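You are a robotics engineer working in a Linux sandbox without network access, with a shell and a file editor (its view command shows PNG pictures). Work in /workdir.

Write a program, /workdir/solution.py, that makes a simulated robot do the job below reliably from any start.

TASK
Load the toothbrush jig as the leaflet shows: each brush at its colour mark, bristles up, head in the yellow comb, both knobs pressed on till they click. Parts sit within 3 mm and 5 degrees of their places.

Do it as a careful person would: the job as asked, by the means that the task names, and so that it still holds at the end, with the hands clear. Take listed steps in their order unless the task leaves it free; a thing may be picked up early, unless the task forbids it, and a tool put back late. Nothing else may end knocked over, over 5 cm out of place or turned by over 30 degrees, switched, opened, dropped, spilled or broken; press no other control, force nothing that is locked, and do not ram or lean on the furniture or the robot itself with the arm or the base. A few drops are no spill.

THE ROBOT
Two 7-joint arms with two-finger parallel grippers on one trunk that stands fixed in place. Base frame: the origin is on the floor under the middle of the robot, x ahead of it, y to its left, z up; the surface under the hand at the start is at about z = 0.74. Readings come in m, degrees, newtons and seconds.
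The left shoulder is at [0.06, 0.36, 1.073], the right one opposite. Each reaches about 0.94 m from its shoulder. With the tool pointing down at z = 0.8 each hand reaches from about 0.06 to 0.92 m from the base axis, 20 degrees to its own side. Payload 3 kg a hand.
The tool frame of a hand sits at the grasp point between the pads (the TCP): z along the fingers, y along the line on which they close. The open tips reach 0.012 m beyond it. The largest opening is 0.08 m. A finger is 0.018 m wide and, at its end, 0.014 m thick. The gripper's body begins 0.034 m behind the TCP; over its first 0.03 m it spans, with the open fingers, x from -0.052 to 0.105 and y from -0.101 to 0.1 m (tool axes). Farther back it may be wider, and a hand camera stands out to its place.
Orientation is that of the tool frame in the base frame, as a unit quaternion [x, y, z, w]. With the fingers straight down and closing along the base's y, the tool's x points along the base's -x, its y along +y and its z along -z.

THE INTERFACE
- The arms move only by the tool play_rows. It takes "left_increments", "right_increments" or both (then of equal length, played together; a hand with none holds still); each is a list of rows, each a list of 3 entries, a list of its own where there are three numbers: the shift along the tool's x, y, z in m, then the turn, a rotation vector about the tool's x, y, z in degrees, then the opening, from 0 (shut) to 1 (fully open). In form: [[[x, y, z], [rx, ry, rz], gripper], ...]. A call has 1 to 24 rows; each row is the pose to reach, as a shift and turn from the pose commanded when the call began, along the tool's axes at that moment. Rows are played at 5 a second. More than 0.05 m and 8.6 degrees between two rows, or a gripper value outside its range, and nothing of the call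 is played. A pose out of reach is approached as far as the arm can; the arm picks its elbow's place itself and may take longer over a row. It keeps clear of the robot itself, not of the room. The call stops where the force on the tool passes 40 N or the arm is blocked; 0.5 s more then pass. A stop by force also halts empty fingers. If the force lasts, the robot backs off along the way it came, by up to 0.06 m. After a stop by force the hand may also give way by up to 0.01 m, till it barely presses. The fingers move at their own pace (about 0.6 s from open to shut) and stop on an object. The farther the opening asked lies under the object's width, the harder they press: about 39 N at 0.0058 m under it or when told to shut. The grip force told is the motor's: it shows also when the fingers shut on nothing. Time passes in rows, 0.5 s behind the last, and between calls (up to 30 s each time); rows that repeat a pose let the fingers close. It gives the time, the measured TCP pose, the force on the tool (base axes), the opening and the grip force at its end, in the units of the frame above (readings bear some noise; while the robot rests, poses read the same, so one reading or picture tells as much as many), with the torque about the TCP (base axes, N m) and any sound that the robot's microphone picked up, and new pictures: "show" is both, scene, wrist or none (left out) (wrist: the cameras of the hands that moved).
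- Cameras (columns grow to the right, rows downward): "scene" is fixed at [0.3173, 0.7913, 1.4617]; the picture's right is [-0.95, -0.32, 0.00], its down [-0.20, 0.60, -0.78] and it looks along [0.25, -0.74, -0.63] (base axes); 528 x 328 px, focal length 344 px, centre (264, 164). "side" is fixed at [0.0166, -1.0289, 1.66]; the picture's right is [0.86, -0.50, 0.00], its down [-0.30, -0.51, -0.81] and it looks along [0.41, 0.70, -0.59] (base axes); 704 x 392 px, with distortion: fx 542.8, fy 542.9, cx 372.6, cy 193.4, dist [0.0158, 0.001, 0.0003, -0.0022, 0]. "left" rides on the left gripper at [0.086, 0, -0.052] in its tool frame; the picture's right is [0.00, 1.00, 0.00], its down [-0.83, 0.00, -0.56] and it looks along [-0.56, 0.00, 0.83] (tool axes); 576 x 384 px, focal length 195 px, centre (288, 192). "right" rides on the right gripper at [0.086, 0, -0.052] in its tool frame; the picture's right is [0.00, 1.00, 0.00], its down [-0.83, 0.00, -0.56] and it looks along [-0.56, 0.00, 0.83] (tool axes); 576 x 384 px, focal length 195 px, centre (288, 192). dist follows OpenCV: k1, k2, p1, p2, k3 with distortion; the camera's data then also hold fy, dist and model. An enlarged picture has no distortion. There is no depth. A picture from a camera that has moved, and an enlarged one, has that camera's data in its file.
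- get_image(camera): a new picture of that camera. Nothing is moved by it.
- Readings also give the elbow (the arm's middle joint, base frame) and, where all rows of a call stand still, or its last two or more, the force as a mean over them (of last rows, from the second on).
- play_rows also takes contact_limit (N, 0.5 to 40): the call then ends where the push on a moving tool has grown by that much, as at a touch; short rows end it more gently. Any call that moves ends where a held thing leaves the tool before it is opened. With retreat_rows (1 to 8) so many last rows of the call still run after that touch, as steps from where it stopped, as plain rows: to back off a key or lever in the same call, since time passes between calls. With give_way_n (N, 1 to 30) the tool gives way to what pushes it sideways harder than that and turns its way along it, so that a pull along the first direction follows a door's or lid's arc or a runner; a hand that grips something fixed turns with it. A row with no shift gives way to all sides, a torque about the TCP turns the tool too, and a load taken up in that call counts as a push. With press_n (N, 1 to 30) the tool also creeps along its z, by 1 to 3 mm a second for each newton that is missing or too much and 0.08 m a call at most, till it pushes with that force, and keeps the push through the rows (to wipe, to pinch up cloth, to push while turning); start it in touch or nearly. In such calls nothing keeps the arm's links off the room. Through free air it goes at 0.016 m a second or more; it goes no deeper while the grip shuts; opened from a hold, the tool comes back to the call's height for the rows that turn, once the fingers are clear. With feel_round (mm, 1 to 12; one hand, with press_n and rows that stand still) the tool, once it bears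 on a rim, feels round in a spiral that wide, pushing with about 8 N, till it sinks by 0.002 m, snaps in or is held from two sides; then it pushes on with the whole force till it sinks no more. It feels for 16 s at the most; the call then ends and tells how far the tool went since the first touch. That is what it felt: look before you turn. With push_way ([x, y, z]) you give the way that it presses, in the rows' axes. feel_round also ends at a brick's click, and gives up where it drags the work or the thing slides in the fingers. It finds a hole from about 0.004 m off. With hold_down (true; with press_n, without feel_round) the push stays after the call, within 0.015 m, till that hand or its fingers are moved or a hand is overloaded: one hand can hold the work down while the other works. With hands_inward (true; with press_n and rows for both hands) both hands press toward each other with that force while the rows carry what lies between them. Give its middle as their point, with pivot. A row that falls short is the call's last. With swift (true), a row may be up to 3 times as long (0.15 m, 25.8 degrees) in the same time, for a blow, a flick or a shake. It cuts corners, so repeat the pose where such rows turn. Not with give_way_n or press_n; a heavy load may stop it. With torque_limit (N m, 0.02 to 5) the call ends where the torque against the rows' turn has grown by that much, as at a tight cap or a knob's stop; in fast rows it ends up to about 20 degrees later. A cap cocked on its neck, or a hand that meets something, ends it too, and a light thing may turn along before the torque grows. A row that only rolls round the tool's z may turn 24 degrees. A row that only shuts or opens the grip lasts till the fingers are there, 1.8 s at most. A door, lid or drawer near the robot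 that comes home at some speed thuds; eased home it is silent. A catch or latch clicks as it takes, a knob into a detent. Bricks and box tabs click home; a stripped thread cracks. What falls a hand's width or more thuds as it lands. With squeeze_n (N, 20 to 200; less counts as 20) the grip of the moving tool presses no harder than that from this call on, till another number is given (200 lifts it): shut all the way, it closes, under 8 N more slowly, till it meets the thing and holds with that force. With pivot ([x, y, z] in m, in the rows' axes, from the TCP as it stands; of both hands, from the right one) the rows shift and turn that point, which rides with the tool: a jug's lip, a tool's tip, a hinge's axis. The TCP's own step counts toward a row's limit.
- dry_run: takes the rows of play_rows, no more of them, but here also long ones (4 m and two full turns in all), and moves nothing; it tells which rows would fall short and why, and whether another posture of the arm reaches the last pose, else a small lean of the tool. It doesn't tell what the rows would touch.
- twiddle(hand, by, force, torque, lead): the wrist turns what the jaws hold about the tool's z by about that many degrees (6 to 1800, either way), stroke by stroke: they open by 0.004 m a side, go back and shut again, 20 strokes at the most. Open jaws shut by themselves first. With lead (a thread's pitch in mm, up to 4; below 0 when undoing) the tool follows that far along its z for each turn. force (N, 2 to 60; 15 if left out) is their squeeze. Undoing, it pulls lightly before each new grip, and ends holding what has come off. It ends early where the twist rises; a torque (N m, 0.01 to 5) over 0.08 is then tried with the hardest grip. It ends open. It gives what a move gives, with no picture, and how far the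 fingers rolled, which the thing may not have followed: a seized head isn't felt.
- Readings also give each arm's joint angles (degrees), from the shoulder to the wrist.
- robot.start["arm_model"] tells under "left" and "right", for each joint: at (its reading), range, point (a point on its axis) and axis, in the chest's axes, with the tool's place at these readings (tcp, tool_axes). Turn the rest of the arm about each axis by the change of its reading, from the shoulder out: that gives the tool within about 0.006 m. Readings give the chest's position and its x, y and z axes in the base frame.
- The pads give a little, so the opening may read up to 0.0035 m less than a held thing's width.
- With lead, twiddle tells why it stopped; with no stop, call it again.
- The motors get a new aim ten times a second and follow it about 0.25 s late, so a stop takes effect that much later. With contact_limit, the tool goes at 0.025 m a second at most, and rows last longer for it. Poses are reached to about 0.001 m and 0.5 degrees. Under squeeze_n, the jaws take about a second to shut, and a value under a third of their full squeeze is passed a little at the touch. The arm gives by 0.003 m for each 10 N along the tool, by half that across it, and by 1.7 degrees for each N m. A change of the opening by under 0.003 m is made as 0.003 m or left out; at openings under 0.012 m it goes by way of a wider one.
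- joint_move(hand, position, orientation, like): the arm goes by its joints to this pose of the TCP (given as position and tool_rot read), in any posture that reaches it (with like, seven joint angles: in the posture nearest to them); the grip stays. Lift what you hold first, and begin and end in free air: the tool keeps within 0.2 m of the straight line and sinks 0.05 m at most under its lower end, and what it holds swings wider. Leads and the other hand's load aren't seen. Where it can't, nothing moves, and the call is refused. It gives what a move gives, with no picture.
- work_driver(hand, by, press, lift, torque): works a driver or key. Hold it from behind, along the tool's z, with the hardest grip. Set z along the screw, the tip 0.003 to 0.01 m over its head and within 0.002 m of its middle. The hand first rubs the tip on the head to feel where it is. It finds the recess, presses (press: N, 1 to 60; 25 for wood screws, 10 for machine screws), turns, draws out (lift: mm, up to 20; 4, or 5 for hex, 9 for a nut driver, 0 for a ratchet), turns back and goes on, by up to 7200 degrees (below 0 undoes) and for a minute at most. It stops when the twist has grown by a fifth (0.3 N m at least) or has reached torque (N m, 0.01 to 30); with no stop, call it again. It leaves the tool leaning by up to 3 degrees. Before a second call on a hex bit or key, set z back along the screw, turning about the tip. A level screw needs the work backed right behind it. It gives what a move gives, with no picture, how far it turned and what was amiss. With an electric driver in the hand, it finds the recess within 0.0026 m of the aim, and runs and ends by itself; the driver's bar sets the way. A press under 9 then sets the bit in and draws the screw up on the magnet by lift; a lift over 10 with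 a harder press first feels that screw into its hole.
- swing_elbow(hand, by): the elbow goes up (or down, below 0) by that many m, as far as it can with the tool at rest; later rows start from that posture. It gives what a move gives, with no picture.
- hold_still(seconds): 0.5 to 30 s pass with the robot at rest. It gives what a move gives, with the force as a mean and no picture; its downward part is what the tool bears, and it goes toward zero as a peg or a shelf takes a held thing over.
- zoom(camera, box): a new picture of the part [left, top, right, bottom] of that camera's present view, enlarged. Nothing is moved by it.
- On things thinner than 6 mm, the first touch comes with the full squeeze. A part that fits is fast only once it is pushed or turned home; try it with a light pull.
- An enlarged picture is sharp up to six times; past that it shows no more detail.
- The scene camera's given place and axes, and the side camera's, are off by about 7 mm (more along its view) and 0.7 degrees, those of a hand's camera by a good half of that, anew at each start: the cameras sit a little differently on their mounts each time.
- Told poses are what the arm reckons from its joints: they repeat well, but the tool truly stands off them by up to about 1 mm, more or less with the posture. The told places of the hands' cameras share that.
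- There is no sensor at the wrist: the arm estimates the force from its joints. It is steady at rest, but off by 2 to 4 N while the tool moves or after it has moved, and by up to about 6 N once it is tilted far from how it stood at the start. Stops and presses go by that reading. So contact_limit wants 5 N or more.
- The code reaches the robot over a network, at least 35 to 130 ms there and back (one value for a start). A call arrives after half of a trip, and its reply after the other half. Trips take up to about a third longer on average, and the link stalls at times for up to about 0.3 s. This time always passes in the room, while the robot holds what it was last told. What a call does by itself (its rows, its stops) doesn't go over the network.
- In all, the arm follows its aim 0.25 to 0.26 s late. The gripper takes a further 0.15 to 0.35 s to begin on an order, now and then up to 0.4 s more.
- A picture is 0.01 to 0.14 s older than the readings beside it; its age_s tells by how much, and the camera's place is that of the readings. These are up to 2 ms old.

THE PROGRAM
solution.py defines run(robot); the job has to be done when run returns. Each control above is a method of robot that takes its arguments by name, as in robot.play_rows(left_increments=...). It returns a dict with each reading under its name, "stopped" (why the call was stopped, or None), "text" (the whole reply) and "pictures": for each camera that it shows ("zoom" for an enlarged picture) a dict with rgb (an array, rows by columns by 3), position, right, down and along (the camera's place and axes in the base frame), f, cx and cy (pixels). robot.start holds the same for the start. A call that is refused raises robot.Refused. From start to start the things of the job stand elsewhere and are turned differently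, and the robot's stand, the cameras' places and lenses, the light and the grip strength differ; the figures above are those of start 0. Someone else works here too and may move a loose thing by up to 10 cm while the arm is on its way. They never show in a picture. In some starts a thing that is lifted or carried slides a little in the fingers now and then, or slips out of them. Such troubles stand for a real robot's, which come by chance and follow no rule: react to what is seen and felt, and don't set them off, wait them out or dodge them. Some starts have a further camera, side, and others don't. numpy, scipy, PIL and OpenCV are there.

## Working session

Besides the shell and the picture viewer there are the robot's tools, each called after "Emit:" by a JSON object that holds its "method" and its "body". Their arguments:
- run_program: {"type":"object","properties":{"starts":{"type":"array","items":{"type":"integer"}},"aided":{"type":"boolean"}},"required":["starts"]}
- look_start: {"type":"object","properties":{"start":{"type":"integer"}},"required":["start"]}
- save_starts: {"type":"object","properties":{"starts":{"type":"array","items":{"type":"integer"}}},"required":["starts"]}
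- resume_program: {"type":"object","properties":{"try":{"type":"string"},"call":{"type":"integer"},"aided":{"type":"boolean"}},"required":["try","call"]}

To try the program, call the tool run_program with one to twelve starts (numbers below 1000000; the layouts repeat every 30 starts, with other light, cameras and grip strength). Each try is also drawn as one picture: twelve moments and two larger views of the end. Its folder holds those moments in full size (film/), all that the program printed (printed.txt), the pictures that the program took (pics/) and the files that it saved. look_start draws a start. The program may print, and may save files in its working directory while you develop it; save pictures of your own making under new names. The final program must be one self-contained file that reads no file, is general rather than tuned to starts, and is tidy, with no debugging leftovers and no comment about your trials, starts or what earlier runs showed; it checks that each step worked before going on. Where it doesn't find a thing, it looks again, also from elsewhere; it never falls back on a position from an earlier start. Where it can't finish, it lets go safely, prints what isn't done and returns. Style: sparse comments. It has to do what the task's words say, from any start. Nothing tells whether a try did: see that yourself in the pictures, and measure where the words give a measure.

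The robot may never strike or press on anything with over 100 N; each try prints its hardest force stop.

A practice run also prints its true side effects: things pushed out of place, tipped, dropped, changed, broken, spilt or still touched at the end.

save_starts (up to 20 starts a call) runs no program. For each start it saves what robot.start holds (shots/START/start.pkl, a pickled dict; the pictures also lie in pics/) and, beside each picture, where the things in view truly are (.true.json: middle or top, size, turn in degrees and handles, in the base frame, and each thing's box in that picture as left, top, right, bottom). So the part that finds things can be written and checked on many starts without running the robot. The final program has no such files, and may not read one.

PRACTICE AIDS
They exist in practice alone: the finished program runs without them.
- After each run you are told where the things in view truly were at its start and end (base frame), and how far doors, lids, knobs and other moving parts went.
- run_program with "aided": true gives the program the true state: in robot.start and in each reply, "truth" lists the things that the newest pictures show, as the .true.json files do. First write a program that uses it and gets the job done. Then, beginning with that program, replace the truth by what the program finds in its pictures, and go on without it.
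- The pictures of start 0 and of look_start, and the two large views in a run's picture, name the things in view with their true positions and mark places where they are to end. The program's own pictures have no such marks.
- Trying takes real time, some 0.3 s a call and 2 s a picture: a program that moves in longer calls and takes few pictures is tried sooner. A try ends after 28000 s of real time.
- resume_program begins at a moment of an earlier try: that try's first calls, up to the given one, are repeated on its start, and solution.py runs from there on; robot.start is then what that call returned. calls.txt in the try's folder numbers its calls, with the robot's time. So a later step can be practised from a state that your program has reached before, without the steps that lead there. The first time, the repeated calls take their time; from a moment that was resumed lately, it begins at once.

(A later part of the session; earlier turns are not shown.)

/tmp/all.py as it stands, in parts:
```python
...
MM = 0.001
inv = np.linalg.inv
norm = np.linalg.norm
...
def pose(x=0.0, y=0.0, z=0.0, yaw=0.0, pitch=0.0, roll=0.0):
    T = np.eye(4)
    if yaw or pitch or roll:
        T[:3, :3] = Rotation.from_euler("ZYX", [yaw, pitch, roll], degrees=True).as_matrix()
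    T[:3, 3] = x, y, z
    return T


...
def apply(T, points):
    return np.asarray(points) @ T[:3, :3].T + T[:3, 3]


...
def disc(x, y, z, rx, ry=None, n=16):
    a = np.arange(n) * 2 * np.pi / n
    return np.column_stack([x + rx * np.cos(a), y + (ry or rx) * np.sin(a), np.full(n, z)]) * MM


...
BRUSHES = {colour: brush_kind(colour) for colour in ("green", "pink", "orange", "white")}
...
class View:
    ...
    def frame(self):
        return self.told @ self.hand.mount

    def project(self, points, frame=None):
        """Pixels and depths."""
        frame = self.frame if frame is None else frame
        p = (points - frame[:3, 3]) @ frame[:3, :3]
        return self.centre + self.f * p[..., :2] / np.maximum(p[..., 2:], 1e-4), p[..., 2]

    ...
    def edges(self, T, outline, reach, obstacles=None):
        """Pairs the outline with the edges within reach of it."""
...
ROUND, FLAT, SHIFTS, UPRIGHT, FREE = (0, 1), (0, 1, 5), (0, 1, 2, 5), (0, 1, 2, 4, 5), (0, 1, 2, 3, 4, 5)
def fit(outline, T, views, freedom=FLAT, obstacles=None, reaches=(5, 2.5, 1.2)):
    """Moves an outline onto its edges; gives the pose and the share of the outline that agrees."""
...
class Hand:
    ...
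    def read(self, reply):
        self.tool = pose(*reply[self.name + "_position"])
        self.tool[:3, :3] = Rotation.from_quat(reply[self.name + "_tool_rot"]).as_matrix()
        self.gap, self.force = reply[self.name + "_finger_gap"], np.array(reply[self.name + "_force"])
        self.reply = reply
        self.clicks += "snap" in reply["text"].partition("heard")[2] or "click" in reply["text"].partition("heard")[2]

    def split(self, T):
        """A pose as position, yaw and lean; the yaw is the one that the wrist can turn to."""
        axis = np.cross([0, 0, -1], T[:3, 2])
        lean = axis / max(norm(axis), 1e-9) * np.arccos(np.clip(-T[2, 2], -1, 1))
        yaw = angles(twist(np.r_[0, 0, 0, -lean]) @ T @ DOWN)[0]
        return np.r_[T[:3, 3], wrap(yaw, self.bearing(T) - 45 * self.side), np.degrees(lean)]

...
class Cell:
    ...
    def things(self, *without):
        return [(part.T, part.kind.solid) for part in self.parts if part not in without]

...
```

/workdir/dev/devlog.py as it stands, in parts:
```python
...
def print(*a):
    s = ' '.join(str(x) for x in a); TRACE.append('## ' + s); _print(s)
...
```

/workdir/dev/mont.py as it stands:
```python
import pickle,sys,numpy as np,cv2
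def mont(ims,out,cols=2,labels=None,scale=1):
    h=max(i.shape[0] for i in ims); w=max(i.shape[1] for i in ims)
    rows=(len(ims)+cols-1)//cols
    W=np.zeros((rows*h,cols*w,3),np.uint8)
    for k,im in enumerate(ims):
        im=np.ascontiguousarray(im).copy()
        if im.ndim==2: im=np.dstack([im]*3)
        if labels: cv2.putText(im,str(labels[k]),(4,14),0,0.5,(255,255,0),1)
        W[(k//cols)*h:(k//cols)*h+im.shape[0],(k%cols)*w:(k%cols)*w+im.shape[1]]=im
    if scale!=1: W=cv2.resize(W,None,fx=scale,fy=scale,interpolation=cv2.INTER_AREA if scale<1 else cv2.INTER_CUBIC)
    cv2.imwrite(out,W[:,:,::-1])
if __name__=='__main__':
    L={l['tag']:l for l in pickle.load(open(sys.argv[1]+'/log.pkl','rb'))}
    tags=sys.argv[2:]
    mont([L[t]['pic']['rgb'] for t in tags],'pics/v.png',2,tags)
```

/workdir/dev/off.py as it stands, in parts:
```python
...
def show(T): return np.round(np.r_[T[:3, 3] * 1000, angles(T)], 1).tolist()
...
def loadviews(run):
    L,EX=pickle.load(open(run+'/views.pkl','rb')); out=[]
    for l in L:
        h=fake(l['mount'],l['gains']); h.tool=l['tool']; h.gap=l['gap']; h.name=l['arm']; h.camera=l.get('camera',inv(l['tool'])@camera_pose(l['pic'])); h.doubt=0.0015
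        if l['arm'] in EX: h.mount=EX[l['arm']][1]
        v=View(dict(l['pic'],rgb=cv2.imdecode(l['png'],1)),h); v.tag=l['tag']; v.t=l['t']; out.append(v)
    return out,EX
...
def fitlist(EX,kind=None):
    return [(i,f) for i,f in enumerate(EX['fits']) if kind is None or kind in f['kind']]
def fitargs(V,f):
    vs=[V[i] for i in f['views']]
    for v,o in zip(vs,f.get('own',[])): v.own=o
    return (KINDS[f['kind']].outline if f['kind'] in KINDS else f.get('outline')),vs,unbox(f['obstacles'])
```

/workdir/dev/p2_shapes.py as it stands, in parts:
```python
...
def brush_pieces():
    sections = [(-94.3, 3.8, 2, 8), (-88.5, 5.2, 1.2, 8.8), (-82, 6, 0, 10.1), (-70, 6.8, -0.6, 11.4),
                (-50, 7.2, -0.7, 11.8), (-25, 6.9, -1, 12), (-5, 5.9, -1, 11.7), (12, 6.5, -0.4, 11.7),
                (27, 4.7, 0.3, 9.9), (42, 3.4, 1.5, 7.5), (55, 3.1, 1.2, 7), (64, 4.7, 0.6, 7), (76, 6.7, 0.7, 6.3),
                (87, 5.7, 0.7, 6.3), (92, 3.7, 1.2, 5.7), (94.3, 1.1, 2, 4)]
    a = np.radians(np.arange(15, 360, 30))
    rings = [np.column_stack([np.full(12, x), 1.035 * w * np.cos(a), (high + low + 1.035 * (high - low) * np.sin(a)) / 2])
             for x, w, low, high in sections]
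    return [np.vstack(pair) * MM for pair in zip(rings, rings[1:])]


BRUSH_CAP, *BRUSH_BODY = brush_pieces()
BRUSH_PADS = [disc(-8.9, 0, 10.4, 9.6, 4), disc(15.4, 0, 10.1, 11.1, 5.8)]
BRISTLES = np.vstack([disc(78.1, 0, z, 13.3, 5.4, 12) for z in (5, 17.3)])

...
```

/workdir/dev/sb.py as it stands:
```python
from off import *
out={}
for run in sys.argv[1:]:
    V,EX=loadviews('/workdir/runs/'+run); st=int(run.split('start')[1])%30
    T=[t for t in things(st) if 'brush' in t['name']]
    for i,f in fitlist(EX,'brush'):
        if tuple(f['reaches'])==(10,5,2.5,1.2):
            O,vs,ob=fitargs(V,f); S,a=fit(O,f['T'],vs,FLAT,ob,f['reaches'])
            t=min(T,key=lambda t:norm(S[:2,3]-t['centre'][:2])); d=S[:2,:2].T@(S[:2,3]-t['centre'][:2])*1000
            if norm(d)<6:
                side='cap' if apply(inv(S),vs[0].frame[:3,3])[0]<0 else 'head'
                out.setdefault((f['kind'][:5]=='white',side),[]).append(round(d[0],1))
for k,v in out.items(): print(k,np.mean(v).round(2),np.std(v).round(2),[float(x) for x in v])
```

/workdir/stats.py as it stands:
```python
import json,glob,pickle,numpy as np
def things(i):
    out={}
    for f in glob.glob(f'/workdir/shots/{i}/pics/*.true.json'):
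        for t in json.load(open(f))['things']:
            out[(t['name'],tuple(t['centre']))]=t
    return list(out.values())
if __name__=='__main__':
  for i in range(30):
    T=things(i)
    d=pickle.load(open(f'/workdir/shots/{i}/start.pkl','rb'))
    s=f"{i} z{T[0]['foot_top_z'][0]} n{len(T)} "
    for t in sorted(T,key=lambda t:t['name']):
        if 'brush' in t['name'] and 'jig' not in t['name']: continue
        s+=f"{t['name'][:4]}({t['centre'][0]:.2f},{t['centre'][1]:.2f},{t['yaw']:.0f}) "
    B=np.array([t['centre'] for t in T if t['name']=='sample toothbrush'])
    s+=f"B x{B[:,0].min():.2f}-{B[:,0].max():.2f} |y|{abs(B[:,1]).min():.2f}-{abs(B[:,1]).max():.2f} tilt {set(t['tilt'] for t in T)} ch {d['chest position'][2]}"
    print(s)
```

View /workdir/pics/v.png

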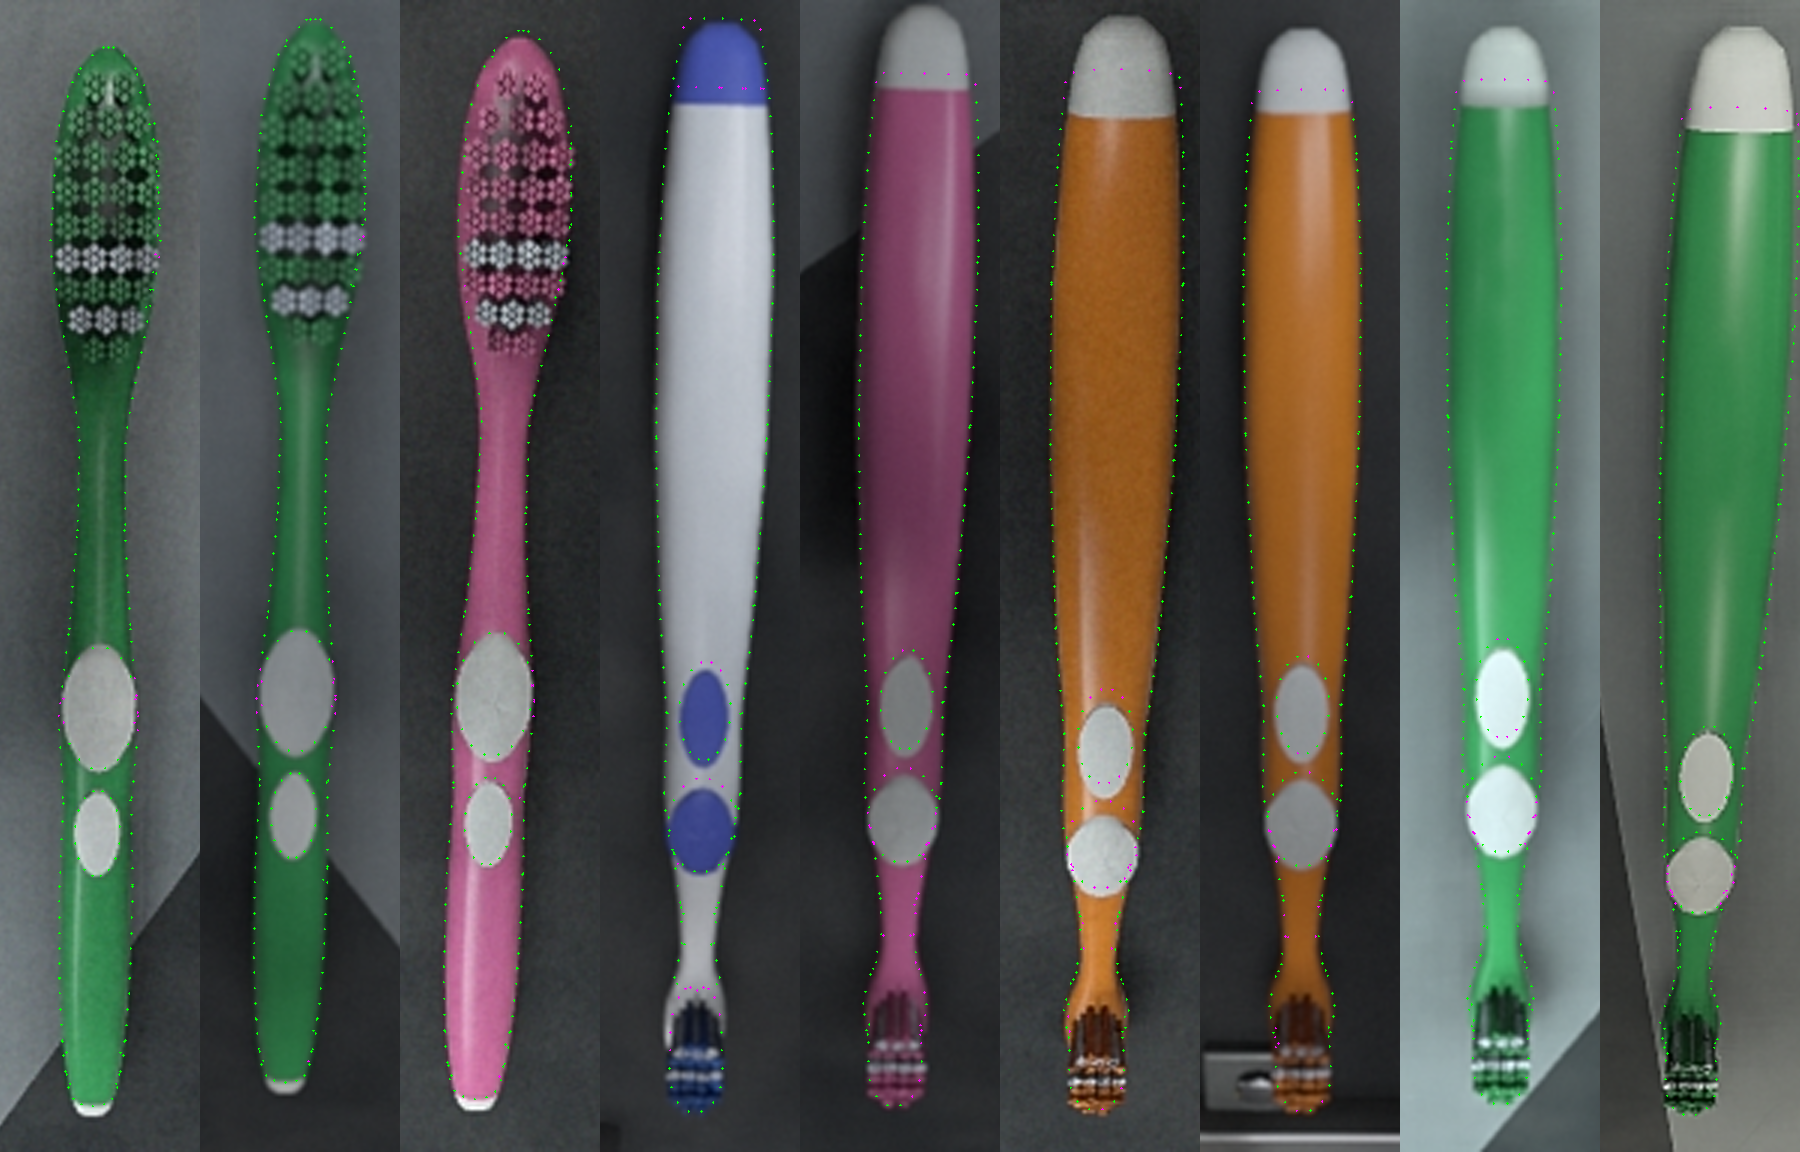

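```bash
cd /workdir/dev; cat > bm.py <<'E'
from off import *
sec=np.array([(-93.5, 2.8, 2, 8), (-91.5,4.3,1.5,8.5),(-86.8, 5.2, 1.2, 9), (-82, 6, 0, 10.1), (-70, 6.8, -0.6, 11.4),
                (-50, 7.2, -0.7, 11.8), (-25, 6.9, -1, 12), (-5, 5.9, -1, 11.7), (12, 6.5, -0.4, 11.7),
                (27, 4.7, 0.3, 9.9), (42, 3.4, 1.5, 7.5), (55, 3.1, 1.2, 7), (64, 4.7, 0.6, 7), (76, 6.7, 0.7, 6.3),
                (87, 5.7, 0.7, 6.3), (92, 3.7, 1.2, 5.7), (94.3, 1.1, 2, 4)])
X,W,BOT,TOP=sec.T
P0=np.r_[W,TOP,BOT,[-8.5,9.5,4,11],[16,11,5.7,11.],[78.1,13.3,5.4,17.3],[-93.5,94,-86.8]]
n=len(X); a=np.radians(np.arange(15,360,30))
def model(P):
    w,t,b=P[:n],P[n:2*n],P[2*n:3*n]; q=P[3*n:]; x=X.copy(); x[0]=q[12]; x[-1]=q[13]; x[2]=q[14]
    R=[np.column_stack([np.full(12,x[i]),1.035*w[i]*np.cos(a),(t[i]+b[i])/2+(t[i]-b[i])/2*1.035*np.sin(a)])*MM for i in range(n)]
    body=[np.vstack(p) for p in zip(R,R[1:])]
    pads=[disc(q[0],0,q[3],q[1],q[2]),disc(q[4],0,q[7],q[5],q[6])]
    br=np.vstack([disc(q[8],0,z,q[9],q[10],12) for z in (5,q[11])])
    return [np.vstack(body[:2])]+body[2:],pads,br
def outl(c,P):
    body,pads,br=model(P)
    return [('light',body[1:11]),('blue',pads),('blue',[body[0]]),('blue',[br])] if c=='white' else [(c,body[1:]+[br]),('not '+c,pads)]
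obs=[]
for run in sys.argv[1:]:
    V,EX=loadviews('/workdir/runs/'+run); st=int(run.split('start')[1])%30
    TR=[t for t in things(st) if 'brush' in t['name']]; last=None
    for i,f in fitlist(EX,'brush'):
        col=f['kind'].split()[0]; O,vs,ob=fitargs(V,f); S=f['S']
        if tuple(f['reaches']) in ((10,5,2.5,1.2),(8,4,2,1.2)):
            t=min(TR,key=lambda t:norm(S[:2,3]-t['centre'][:2])); d=S[:2,:2].T@(S[:2,3]-t['centre'][:2]); last=None
            if norm(d)<0.006 and f['a']>0.5:
                near=f['reaches'][0]==10
                if near or vs[0].t<100:
                    for v in vs: obs.append([col,v,S@pose(-d[0]),ob,(1,5) if near else FLAT])
                last=d[0] if near else None
        elif f['reaches'][0]==7 and last is not None:
            obs.append([col,vs[0],f['T']@pose(-last),None,FLAT if int(run[:3])<19 else (1,5)]); last=None
print(len(obs))
def sd(v,T,pieces,q):
    best=np.full(len(q),1e3); cam=inv(T)@v.frame
    for pc in pieces:
        px,d=v.project(pc,cam)
        if d.min()<0.012: continue
        h=px[cv2.convexHull(px.astype(np.float32),returnPoints=False)[:,0]]; e=np.roll(h,-1,0)-h; nn=e[:,::-1]*[1,-1]/(norm(e,axis=1)[:,None]+1e-9)
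        best=np.minimum(best,(q@nn.T-(h*nn).sum(1)).max(1))
    return best
P=P0.copy()
for it in range(3):
    data=[]
    for o in obs:
        col,v,T,ob,fr=o; O=outl(col,P)
        o[2],ag=fit(O,T,[v],fr,ob,(3,1.5) if it==0 else (1.5,))
        for k,part in enumerate(O):
            if part[0]=='light' and ob is None: continue
            e=v.edges(o[2],[part],(2.5 if it==0 else 1.5)*MM,ob); px=v.project(apply(o[2],e.points))[0]; q=px+e.normals*(e.place-(px*e.normals).sum(1))[:,None]
            g=e.strength>0.5
            if g.sum()>2: data.append((v,o[2],col,k,q[g],e.pixel[g]))
    def res(P):
        Os={c:outl(c,P) for c in BRUSHES}; r=[]
        for v,T,col,k,q,pix in data:
            m=sd(v,T,Os[col][k][1],q)*pix/np.hypot((0.6 if it==0 else 0.3)*MM,0.4*pix); r.append(np.sign(m)*np.sqrt(np.log1p(m*m)))
        return np.concatenate(r+[(P-P0)*1.5])
    r=least_squares(res,P,jac=lambda P:np.column_stack([(res(P+0.05*e)-r0)/0.05 for r0 in [res(P)] for e in np.eye(len(P))]),max_nfev=4); P=r.x
    print(it,r.cost/len(r.fun),flush=True)
np.set_printoptions(precision=1); x=X.copy(); q=P[3*n:]; x[0]=q[12]; x[-1]=q[13]; x[2]=q[14]
print([tuple(round(float(v),1) for v in row) for row in zip(x,P[:n],P[2*n:3*n],P[n:2*n])]);print(q)
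E
time python3 bm.py 012_start0 014_start2 019_start3
```

```text
107
0 0.2258272271790024
1 0.3366954186812712
2 0.33422290607919564
[(-94.4, 2.5, 1.6, 8.3), (-91.5, 5.1, 1.4, 10.1), (-87.2, 5.0, 5.2, 9.5), (-82.0, 5.8, 0.0, 10.5), (-70.0, 6.7, -0.6, 11.7), (-50.0, 7.2, -0.3, 11.7), (-25.0, 6.8, -0.4, 12.2), (-5.0, 6.0, -0.4, 11.3), (12.0, 6.5, -0.4, 11.5), (27.0, 4.7, 1.1, 10.5), (42.0, 3.6, 2.0, 7.7), (55.0, 3.1, 1.8, 6.4), (64.0, 4.7, 1.0, 9.0), (76.0, 6.8, 0.6, 6.0), (87.0, 5.9, 1.4, 6.6), (92.0, 3.7, 2.4, 6.0), (94.1, 1.3, 2.9, 4.4)]
[ -8.2   9.3   3.9  11.2  15.9  10.8   5.8  11.1  77.9  13.2   5.3  17.8 -94.4  94.1 -87.2]
real	0m52.161s
user	0m54.054s
sys	0m0.318s
```

```bash
cd /workdir/dev; python3 - <<'E'
s=open('p2_shapes.py').read()
a=s.index("    sections = [(-94.3"); b=s.index("    a = np.radians(np.arange(15")
s=s[:a]+'''    sections = [(-94.4, 2.5, 1.6, 8.3), (-91.5, 4.7, 1.4, 9.3), (-87.2, 5.1, 5.2, 9.6), (-82, 5.8, 0, 10.5),
                (-70, 6.7, -0.5, 11.6), (-50, 7.2, -0.4, 11.8), (-25, 6.8, -0.4, 12), (-5, 6, -0.4, 11.4),
                (12, 6.5, -0.4, 11.5), (27, 4.7, 1.1, 10.3), (42, 3.6, 2, 7.7), (55, 3.1, 1.8, 6.6), (64, 4.7, 1, 7.5),
                (76, 6.8, 0.6, 6.2), (87, 5.9, 1.4, 6.4), (92, 3.7, 2.4, 6), (94.1, 1.3, 2.9, 4.4)]
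'''+s[b:]
s=s.replace('''BRUSH_CAP, *BRUSH_BODY = brush_pieces()
BRUSH_PADS = [disc(-8.9, 0, 10.4, 9.6, 4), disc(15.4, 0, 10.1, 11.1, 5.8)]
BRISTLES = np.vstack([disc(78.1, 0, z, 13.3, 5.4, 12) for z in (5, 17.3)])''','''BRUSH_CAP, BRUSH_BODY = np.vstack(brush_pieces()[:2]), brush_pieces()[2:]
BRUSH_PADS = [disc(-8.2, 0, 11.2, 9.3, 3.9), disc(15.9, 0, 11.1, 10.8, 5.8)]
BRISTLES = np.vstack([disc(77.9, 0, z, 13.2, 5.3, 12) for z in (5, 17.8)])''')
open('p2_shapes.py','w').write(s)
E
python3 sb.py 012_start0 014_start2 019_start3; cat > gb.py <<'E'
from off import *
for run in sys.argv[1:]:
    V,EX=loadviews('/workdir/runs/'+run); last=None
    for i,f in fitlist(EX,'brush'):
        O,vs,ob=fitargs(V,f)
        if f['reaches'][0]==10:
            S,a=fit(O,f['T'],vs,FLAT,ob,f['reaches']); last=inv(f['S'])@S
        elif f['reaches'][0] in (7,5) and last is not None:
            T=f['T']@last if f['reaches'][0]==7 else f['T']
            S,a=fit(O,T,vs,FLAT,None,(7,3,1.5,1)); S2,a2=fit(O,T,vs,UPRIGHT,None,(7,3,1.5,1))
            print(f['kind'][:3],'G' if f['reaches'][0]==7 else 'C','cap ' if apply(inv(S),vs[0].frame[:3,3])[0]<0 else 'head',round(a,2),*[show(inv(T)@S)[k] for k in (0,1,3)],'/',round(a2,2),*[show(inv(T)@S2)[k] for k in (0,2,4)],end='\n' if f['reaches'][0]==5 else ' || ')
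            if f['reaches'][0]==5: last=None
E
python3 gb.py 012_start0 014_start2 019_start3 | cut -c1-130
```

```text
(False, 'head') -0.1 0.1 [0.0, -0.2, -0.2, 0.0]
(True, 'head') -0.05 0.34 [-0.2, -0.4, -0.1, -0.3, -0.5, 0.3, 0.4, 0.4]
(True, 'cap') -0.23 0.37 [0.2, -0.2, -0.7]
(False, 'cap') 0.58 0.6 [0.0, 1.6, 0.3, 0.9, 0.1]
gre G head 0.87 -0.6 -1.6 -0.4 / 0.88 -0.6 -0.2 0.3 || gre C head 0.9 0.7 0.3 0.1 / 0.9 0.7 -0.3 -0.0
gre G head 0.81 1.7 -0.1 -0.3 / 0.82 -0.3 -1.5 0.3 || gre C head 0.87 -0.2 1.2 0.5 / 0.86 -0.1 -0.5 0.2
pin G head 0.9 0.4 -1.3 0.5 / 0.93 0.3 0.7 -0.2 || pin C head 0.89 0.9 0.3 -0.1 / 0.9 0.9 -0.2 0.1
whi G head 0.79 0.3 -1.2 -0.1 / 0.77 0.7 0.5 -0.2 || whi C head 0.82 -0.2 -0.3 -0.2 / 0.82 -0.5 -0.5 0.4
whi G head 0.76 0.3 -1.2 0.5 / 0.73 0.7 1.4 0.3 || whi C head 0.72 1.0 0.4 0.2 / 0.74 1.2 0.3 -0.1
whi G cap  0.85 1.1 -0.6 0.3 / 0.86 1.2 0.4 -1.4 || whi C cap  0.94 -0.1 0.5 0.1 / 0.93 0.3 0.4 -3.3
whi G head 0.77 1.1 0.6 0.0 / 0.79 0.6 -0.5 0.0 || whi C head 0.83 0.5 0.0 0.1 / 0.84 0.6 0.2 0.3
pin G cap  0.91 1.2 -0.3 0.2 / 0.9 1.2 0.2 -0.6 || pin C cap  0.9 1.5 0.3 -0.1 / 0.91 1.5 0.7 -0.3
ora G cap  0.89 0.4 -0.8 0.3 / 0.89 0.1 0.2 0.1 || ora C cap  0.89 0.4 0.2 0.2 / 0.89 1.1 -1.1 -1.0
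ora G cap  0.88 1.2 -0.3 0.3 / 0.9 1.3 -0.2 0.1 || ora C cap  0.87 2.8 0.1 0.1 / 0.87 2.9 0.0 -0.7
gre G cap  0.78 1.1 0.3 0.4 / 0.79 1.7 -0.5 -1.0 || gre C cap  0.91 0.2 -0.4 -0.6 / 0.91 0.7 -1.4 -0.8
gre G cap  0.82 0.8 -0.0 -0.2 / 0.83 1.0 -0.2 -0.1 || gre C cap  0.83 -4.1 0.4 -0.1 / 0.91 -5.0 2.2 2.1
pin G head 0.89 -0.8 -0.1 -0.5 / 0.89 -0.2 1.0 0.0 || pin C head 0.9 0.5 0.0 0.0 / 0.9 0.6 0.0 0.2
whi G head 0.82 -0.1 -0.1 -0.0 / 0.82 0.2 0.2 -0.4 || whi C head 0.81 -0.1 -0.0 -0.1 / 0.82 -0.3 -0.4 0.6
whi G head 0.81 -0.5 -0.2 -0.4 / 0.8 0.1 0.6 -0.3 || whi C head 0.82 0.4 0.0 -0.2 / 0.82 0.4 -0.1 0.4
whi G cap  0.85 0.1 0.2 0.2 / 0.83 0.2 0.9 -1.4 || whi C cap  0.15 -1.5 -0.2 -0.2 / 0.19 -6.3 1.8 -6.4
whi G cap  0.88 0.2 0.4 -0.0 / 0.88 0.5 0.2 -1.5 || whi C cap  0.94 0.9 0.1 -0.2 / 0.94 1.3 0.5 -3.2
whi G head 0.75 0.1 -0.3 0.1 / 0.76 0.7 0.5 -0.3 || whi G head 0.67 -1.7 0.0 -0.2 / 0.79 -0.5 0.4 -3.0 || whi G head 0.67 -1.6 0.0
```

```bash
cd /workdir/dev; ls; wc -l p[0-9]*.py; cat p1_geometry.py p2_shapes.py
```

```text
base0.py
bm.npy
bm.py
build.sh
cal0.npy
cal1.py
cal2.pkl
cal2.py
devlog.py
errs.py
gb.py
geo.py
jy.pkl
mont.py
off.py
p1_geometry.py
p2_shapes.py
p3_vision.py
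p4_hand.py
p5_plan.py
p6_job.py
p6_old.txt
sb.py
sm.sh
t1.py
t_a.py
t_b.py
t_survey.py
td.py
tj.py
tp.py
tq.py
tr.sh
vf.py
vv.py
  114 p1_geometry.py
  102 p2_shapes.py
  343 p3_vision.py
  165 p4_hand.py
  164 p5_plan.py
  379 p6_job.py
 1267 total
"""Loads the toothbrush jig: two combs, ten brushes, the keeper bar and two knobs.

Everything is measured with the hand cameras. Lengths are in m, angles in degrees.
Poses are 4 x 4 matrices in the base frame. A part's own frame sits in the middle of
its underside, with x along its length (towards the head of a brush).
"""
import functools
import itertools

import cv2
import numpy as np
from scipy.optimize import least_squares
from scipy.spatial.transform import Rotation

MM = 0.001
inv = np.linalg.inv
norm = np.linalg.norm


class Trouble(Exception):
    """A step did not work; the parts have to be looked at again."""


class Lost(Exception):
    """The job cannot go on."""


# ---------------------------------------------------------------- geometry

def pose(x=0.0, y=0.0, z=0.0, yaw=0.0, pitch=0.0, roll=0.0):
    T = np.eye(4)
    if yaw or pitch or roll:
        T[:3, :3] = Rotation.from_euler("ZYX", [yaw, pitch, roll], degrees=True).as_matrix()
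    T[:3, 3] = x, y, z
    return T


def twist(v):
    """The pose for a shift and a rotation vector in radians."""
    T = np.eye(4)
    T[:3, :3] = cv2.Rodrigues(np.array(v[3:6], float))[0]
    T[:3, 3] = v[:3]
    return T


def apply(T, points):
    return np.asarray(points) @ T[:3, :3].T + T[:3, 3]


def raised(T, height):
    return pose(z=height) @ T


def angles(T):
    """Yaw, pitch and roll."""
    return np.degrees([np.arctan2(T[1, 0], T[0, 0]), -np.arcsin(np.clip(T[2, 0], -1, 1)),
                       np.arctan2(T[2, 1], T[2, 2])])


def wrap(angle, middle=0.0):
    return (angle - middle + 180) % 360 - 180 + middle


def block(x, y, z):
    """The corners of a box, from its ranges in mm."""
    return np.array(list(itertools.product(x, y, z)), float) * MM


def disc(x, y, z, rx, ry=None, n=16):
    a = np.arange(n) * 2 * np.pi / n
    return np.column_stack([x + rx * np.cos(a), y + (ry or rx) * np.sin(a), np.full(n, z)]) * MM


def spans(low, high, n):
    cuts = np.linspace(low, high, n + 1)
    return list(zip(cuts, cuts[1:]))


class Boxes:
    """Oriented boxes that stand in the way of the hand or of the view."""

    def __init__(self, placed):
        items = [(T, piece.min(0), piece.max(0)) for T, pieces in placed for piece in pieces]
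        self.middle = np.array([apply(T, (low + high) / 2) for T, low, high in items])
        self.axes = np.array([T[:3, :3].T for T, _, _ in items])
        self.half = np.array([(high - low) / 2 for _, low, high in items])

    def clearance(self, other, T, limit=20 * MM):
        """The least gap, up to the limit, to other boxes that are moved by T."""
        middle, axes = apply(T, other.middle), other.axes @ T[:3, :3].T
        extent = [np.einsum("nak,na->nk", np.abs(a), h) for a, h in ((self.axes, self.half), (axes, other.half))]
        offset = self.middle[:, None] - middle
        i, j = np.nonzero((np.abs(offset) - extent[0][:, None] - extent[1] < limit).all(-1))
        if not len(i):
            return limit
        a, b = self.axes[i], axes[j]
        ways = np.concatenate([a, b, np.cross(a[:, :, None], b[:, None]).reshape(-1, 9, 3) + 1e-9], 1)
        ways /= norm(ways, axis=2, keepdims=True)
        gaps = np.abs(ways @ offset[i, j, :, None])
        for own, half in ((a, self.half[i]), (b, other.half[j])):
            gaps -= np.abs(ways @ own.transpose(0, 2, 1)) @ half[..., None]
        return min(limit, gaps.max(1).min())

    def hide(self, eye, points, margin=0.0):
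        """Which points the boxes hide from the eye."""
        hidden = np.zeros(len(points), bool)
        for middle, axes, half in zip(self.middle, self.axes, self.half + margin):
            start, ray = axes @ (eye - middle), (points - eye) @ axes.T + 1e-12
            a, b = (-half - start) / ray, (half - start) / ray
            near, far = np.minimum(a, b).max(1), np.maximum(a, b).min(1)
            hidden |= (near < far) & (near > 0) & (far < 1)
        return hidden


# ---------------------------------------------------------------- shapes
# An outline is a list of (shade, convex pieces); the shade is what sets it off in a picture.

PLATE = 10 * MM
SLOTS = [29 * (4.5 - i) for i in range(10)]
MARK_X, POST_X, POST_Y = -110.5, 5.5, 166
COMB_X = {"yellow": 48.5, "blue": -48.5}
COMB_FLOOR, SOCKET_TOP, SHOULDER, PIN_TOP = 16, 7.6, 29, 52.5


def socket(x, side):
    return [block((x - 12.4, x + 12.4), (156.7 * side, 161.8 * side), (0, SOCKET_TOP))] + [
        block((x + 7.6 * s, x + 12.4 * s), (140.2 * side, 156.7 * side), (0, SOCKET_TOP)) for s in (1, -1)]


def mark(y, inset=0):
    return block((MARK_X - 6.9 + inset, MARK_X + 6.9 - inset), (y - 10.4 + inset, y + 10.4 - inset), (0,))


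SOCKETS = [piece for x in COMB_X.values() for side in (1, -1) for piece in socket(x, side)]
WALLS = [block(x, (-146, 146), (0, 25)) for x in ((-102.5, -96.5), (97, 103))]
POSTS = [block((POST_X - r, POST_X + r), (y - r, y + r), (0, top))
         for y in (POST_Y, -POST_Y) for r, top in ((8, SHOULDER), (3, PIN_TOP))]
BASE = [block((-120, 105), (-179, 179), (-10, 0)), block((-12, 12), (-200, 200), (-10, -4))]
JIG_SOLID = BASE + WALLS + POSTS + SOCKETS
PLATE_RIM = [block(x, y, (0,)) for x in spans(-120, 105, 4) for y in spans(-179, 179, 6)]


def comb_outline(colour, slot):
    sides = [-156] + [y + s * slot / 2 for y in SLOTS[::-1] for s in (-1, 1)] + [156]
    teeth = list(zip(sides[::2], sides[1::2]))
    tops = [block((a + 1.6, b - 1.6), (-7, 7), (26,)) for a, b in teeth]
    body = [block(x, (-7, 7), (0, COMB_FLOOR)) for x in spans(-156, 156, 12)]
    body += [np.vstack([block(x, (-7, 7), (COMB_FLOOR, 22)), top]) for x, top in zip(teeth, tops)]
    return [(colour, body), ("lit " + colour, tops)]


def brush_pieces():
    sections = [(-94.4, 2.5, 1.6, 8.3), (-91.5, 4.7, 1.4, 9.3), (-87.2, 5.1, 5.2, 9.6), (-82, 5.8, 0, 10.5),
                (-70, 6.7, -0.5, 11.6), (-50, 7.2, -0.4, 11.8), (-25, 6.8, -0.4, 12), (-5, 6, -0.4, 11.4),
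                (12, 6.5, -0.4, 11.5), (27, 4.7, 1.1, 10.3), (42, 3.6, 2, 7.7), (55, 3.1, 1.8, 6.6), (64, 4.7, 1, 7.5),
                (76, 6.8, 0.6, 6.2), (87, 5.9, 1.4, 6.4), (92, 3.7, 2.4, 6), (94.1, 1.3, 2.9, 4.4)]
    a = np.radians(np.arange(15, 360, 30))
    rings = [np.column_stack([np.full(12, x), 1.035 * w * np.cos(a), (high + low + 1.035 * (high - low) * np.sin(a)) / 2])
             for x, w, low, high in sections]
    return [np.vstack(pair) * MM for pair in zip(rings, rings[1:])]


BRUSH_CAP, BRUSH_BODY = np.vstack(brush_pieces()[:2]), brush_pieces()[2:]
BRUSH_PADS = [disc(-8.2, 0, 11.2, 9.3, 3.9), disc(15.9, 0, 11.1, 10.8, 5.8)]
BRISTLES = np.vstack([disc(77.9, 0, z, 13.2, 5.3, 12) for z in (5, 17.8)])


class Kind:
    """A sort of part. Its flank is the height up to which the pads can grip; turns leave it looking the same."""

    def __init__(self, name, colour, outline, solid, width, flank, turns):
        self.name, self.colour, self.outline, self.solid, self.turns = name, colour, outline, solid, turns
        self.width, self.flank = width * MM, flank * MM
        self.corners = np.vstack(solid)
        self.half, _, self.top = self.corners.max(0)
        self.back = solid[0][:, 2].max()


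def brush_kind(colour):
    outline = [(colour, BRUSH_BODY + [BRISTLES]), ("not " + colour, BRUSH_PADS)]
    if colour == "white":
        outline = [("light", BRUSH_BODY[:10]), ("blue", BRUSH_PADS + [BRUSH_CAP, BRISTLES])]
    solid = [block((-94, 30), (-7, 7), (0, 11)), block((30, 62), (-4.5, 4.5), (0, 9)),
             block((62, 94), (-6.5, 6.5), (0, 18))]
    return Kind(colour + " brush", colour, outline, solid, 13, 8, (0,))


BRUSHES = {colour: brush_kind(colour) for colour in ("green", "pink", "orange", "white")}
COMBS = {colour: Kind(colour + " comb", colour, comb_outline(colour, slot),
                      [block((-156, 156), (-7, 7), (0, 26))], 14, 24, (0, 180))
         for colour, slot in (("blue", 15.9), ("yellow", 8.7))}
BAR = Kind("keeper bar", "red", [("red", [block(x, (-9, 9), (0, 10)) for x in spans(-178, 178, 12)]),
                                 ("not lit red", [disc(x, 0, 10, 3.6) for x in (POST_Y, -POST_Y)])],
           [block((-178, 178), (-9, 9), (0, 10))], 18, 10, (0, 180))
KNOB = Kind("knob", "brass",
            [("brass", [np.vstack([disc(0, 0, z, r, n=24) for z, r in ((0, 9), (16.5, 9), (18, 7.7))])])],
            [block((-9, 9), (-9, 9), (0, 18))], 18, 16, range(0, 360, 30))
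LEAFLET_LEAN = pose(pitch=30)
LEAFLET = [block((0, 30), (-212, 212), (-10, 310))]
LEAFLET_FACE = [apply(LEAFLET_LEAN, block((0,), y, z)) for y in spans(-210, 210, 6) for z in spans(0, 240, 4)]


def finger_pieces(gap):
    """Both fingers in the tool frame."""
    h = gap / MM / 2
    steps = (((-9, 9), 0, 14.5, (-5, 12)), ((-10, 10), 7, 20, (-13, -5)), ((-10.5, 10.5), 10, 26, (-34, -13)))
    return [block(x, (s * (h + a), s * (h + b)), z) for s in (1, -1) for x, a, b, z in steps]


PALM = [block((-24, 24), (-102, 102), (-60, -34))]
HAND_BODY = Boxes([(pose(), PALM + [block((-32, 32), (-103, 103), (-125, -60)), block((-53, -24), (-19, 19), (-82, -41)),
                                    block((-90, 90), (-90, 90), (-230, -125))]),
                   (pose(94 * MM, 0, -65 * MM, pitch=-34), [block((-15, 15), (-15, 15), (-15, 15))])])
```

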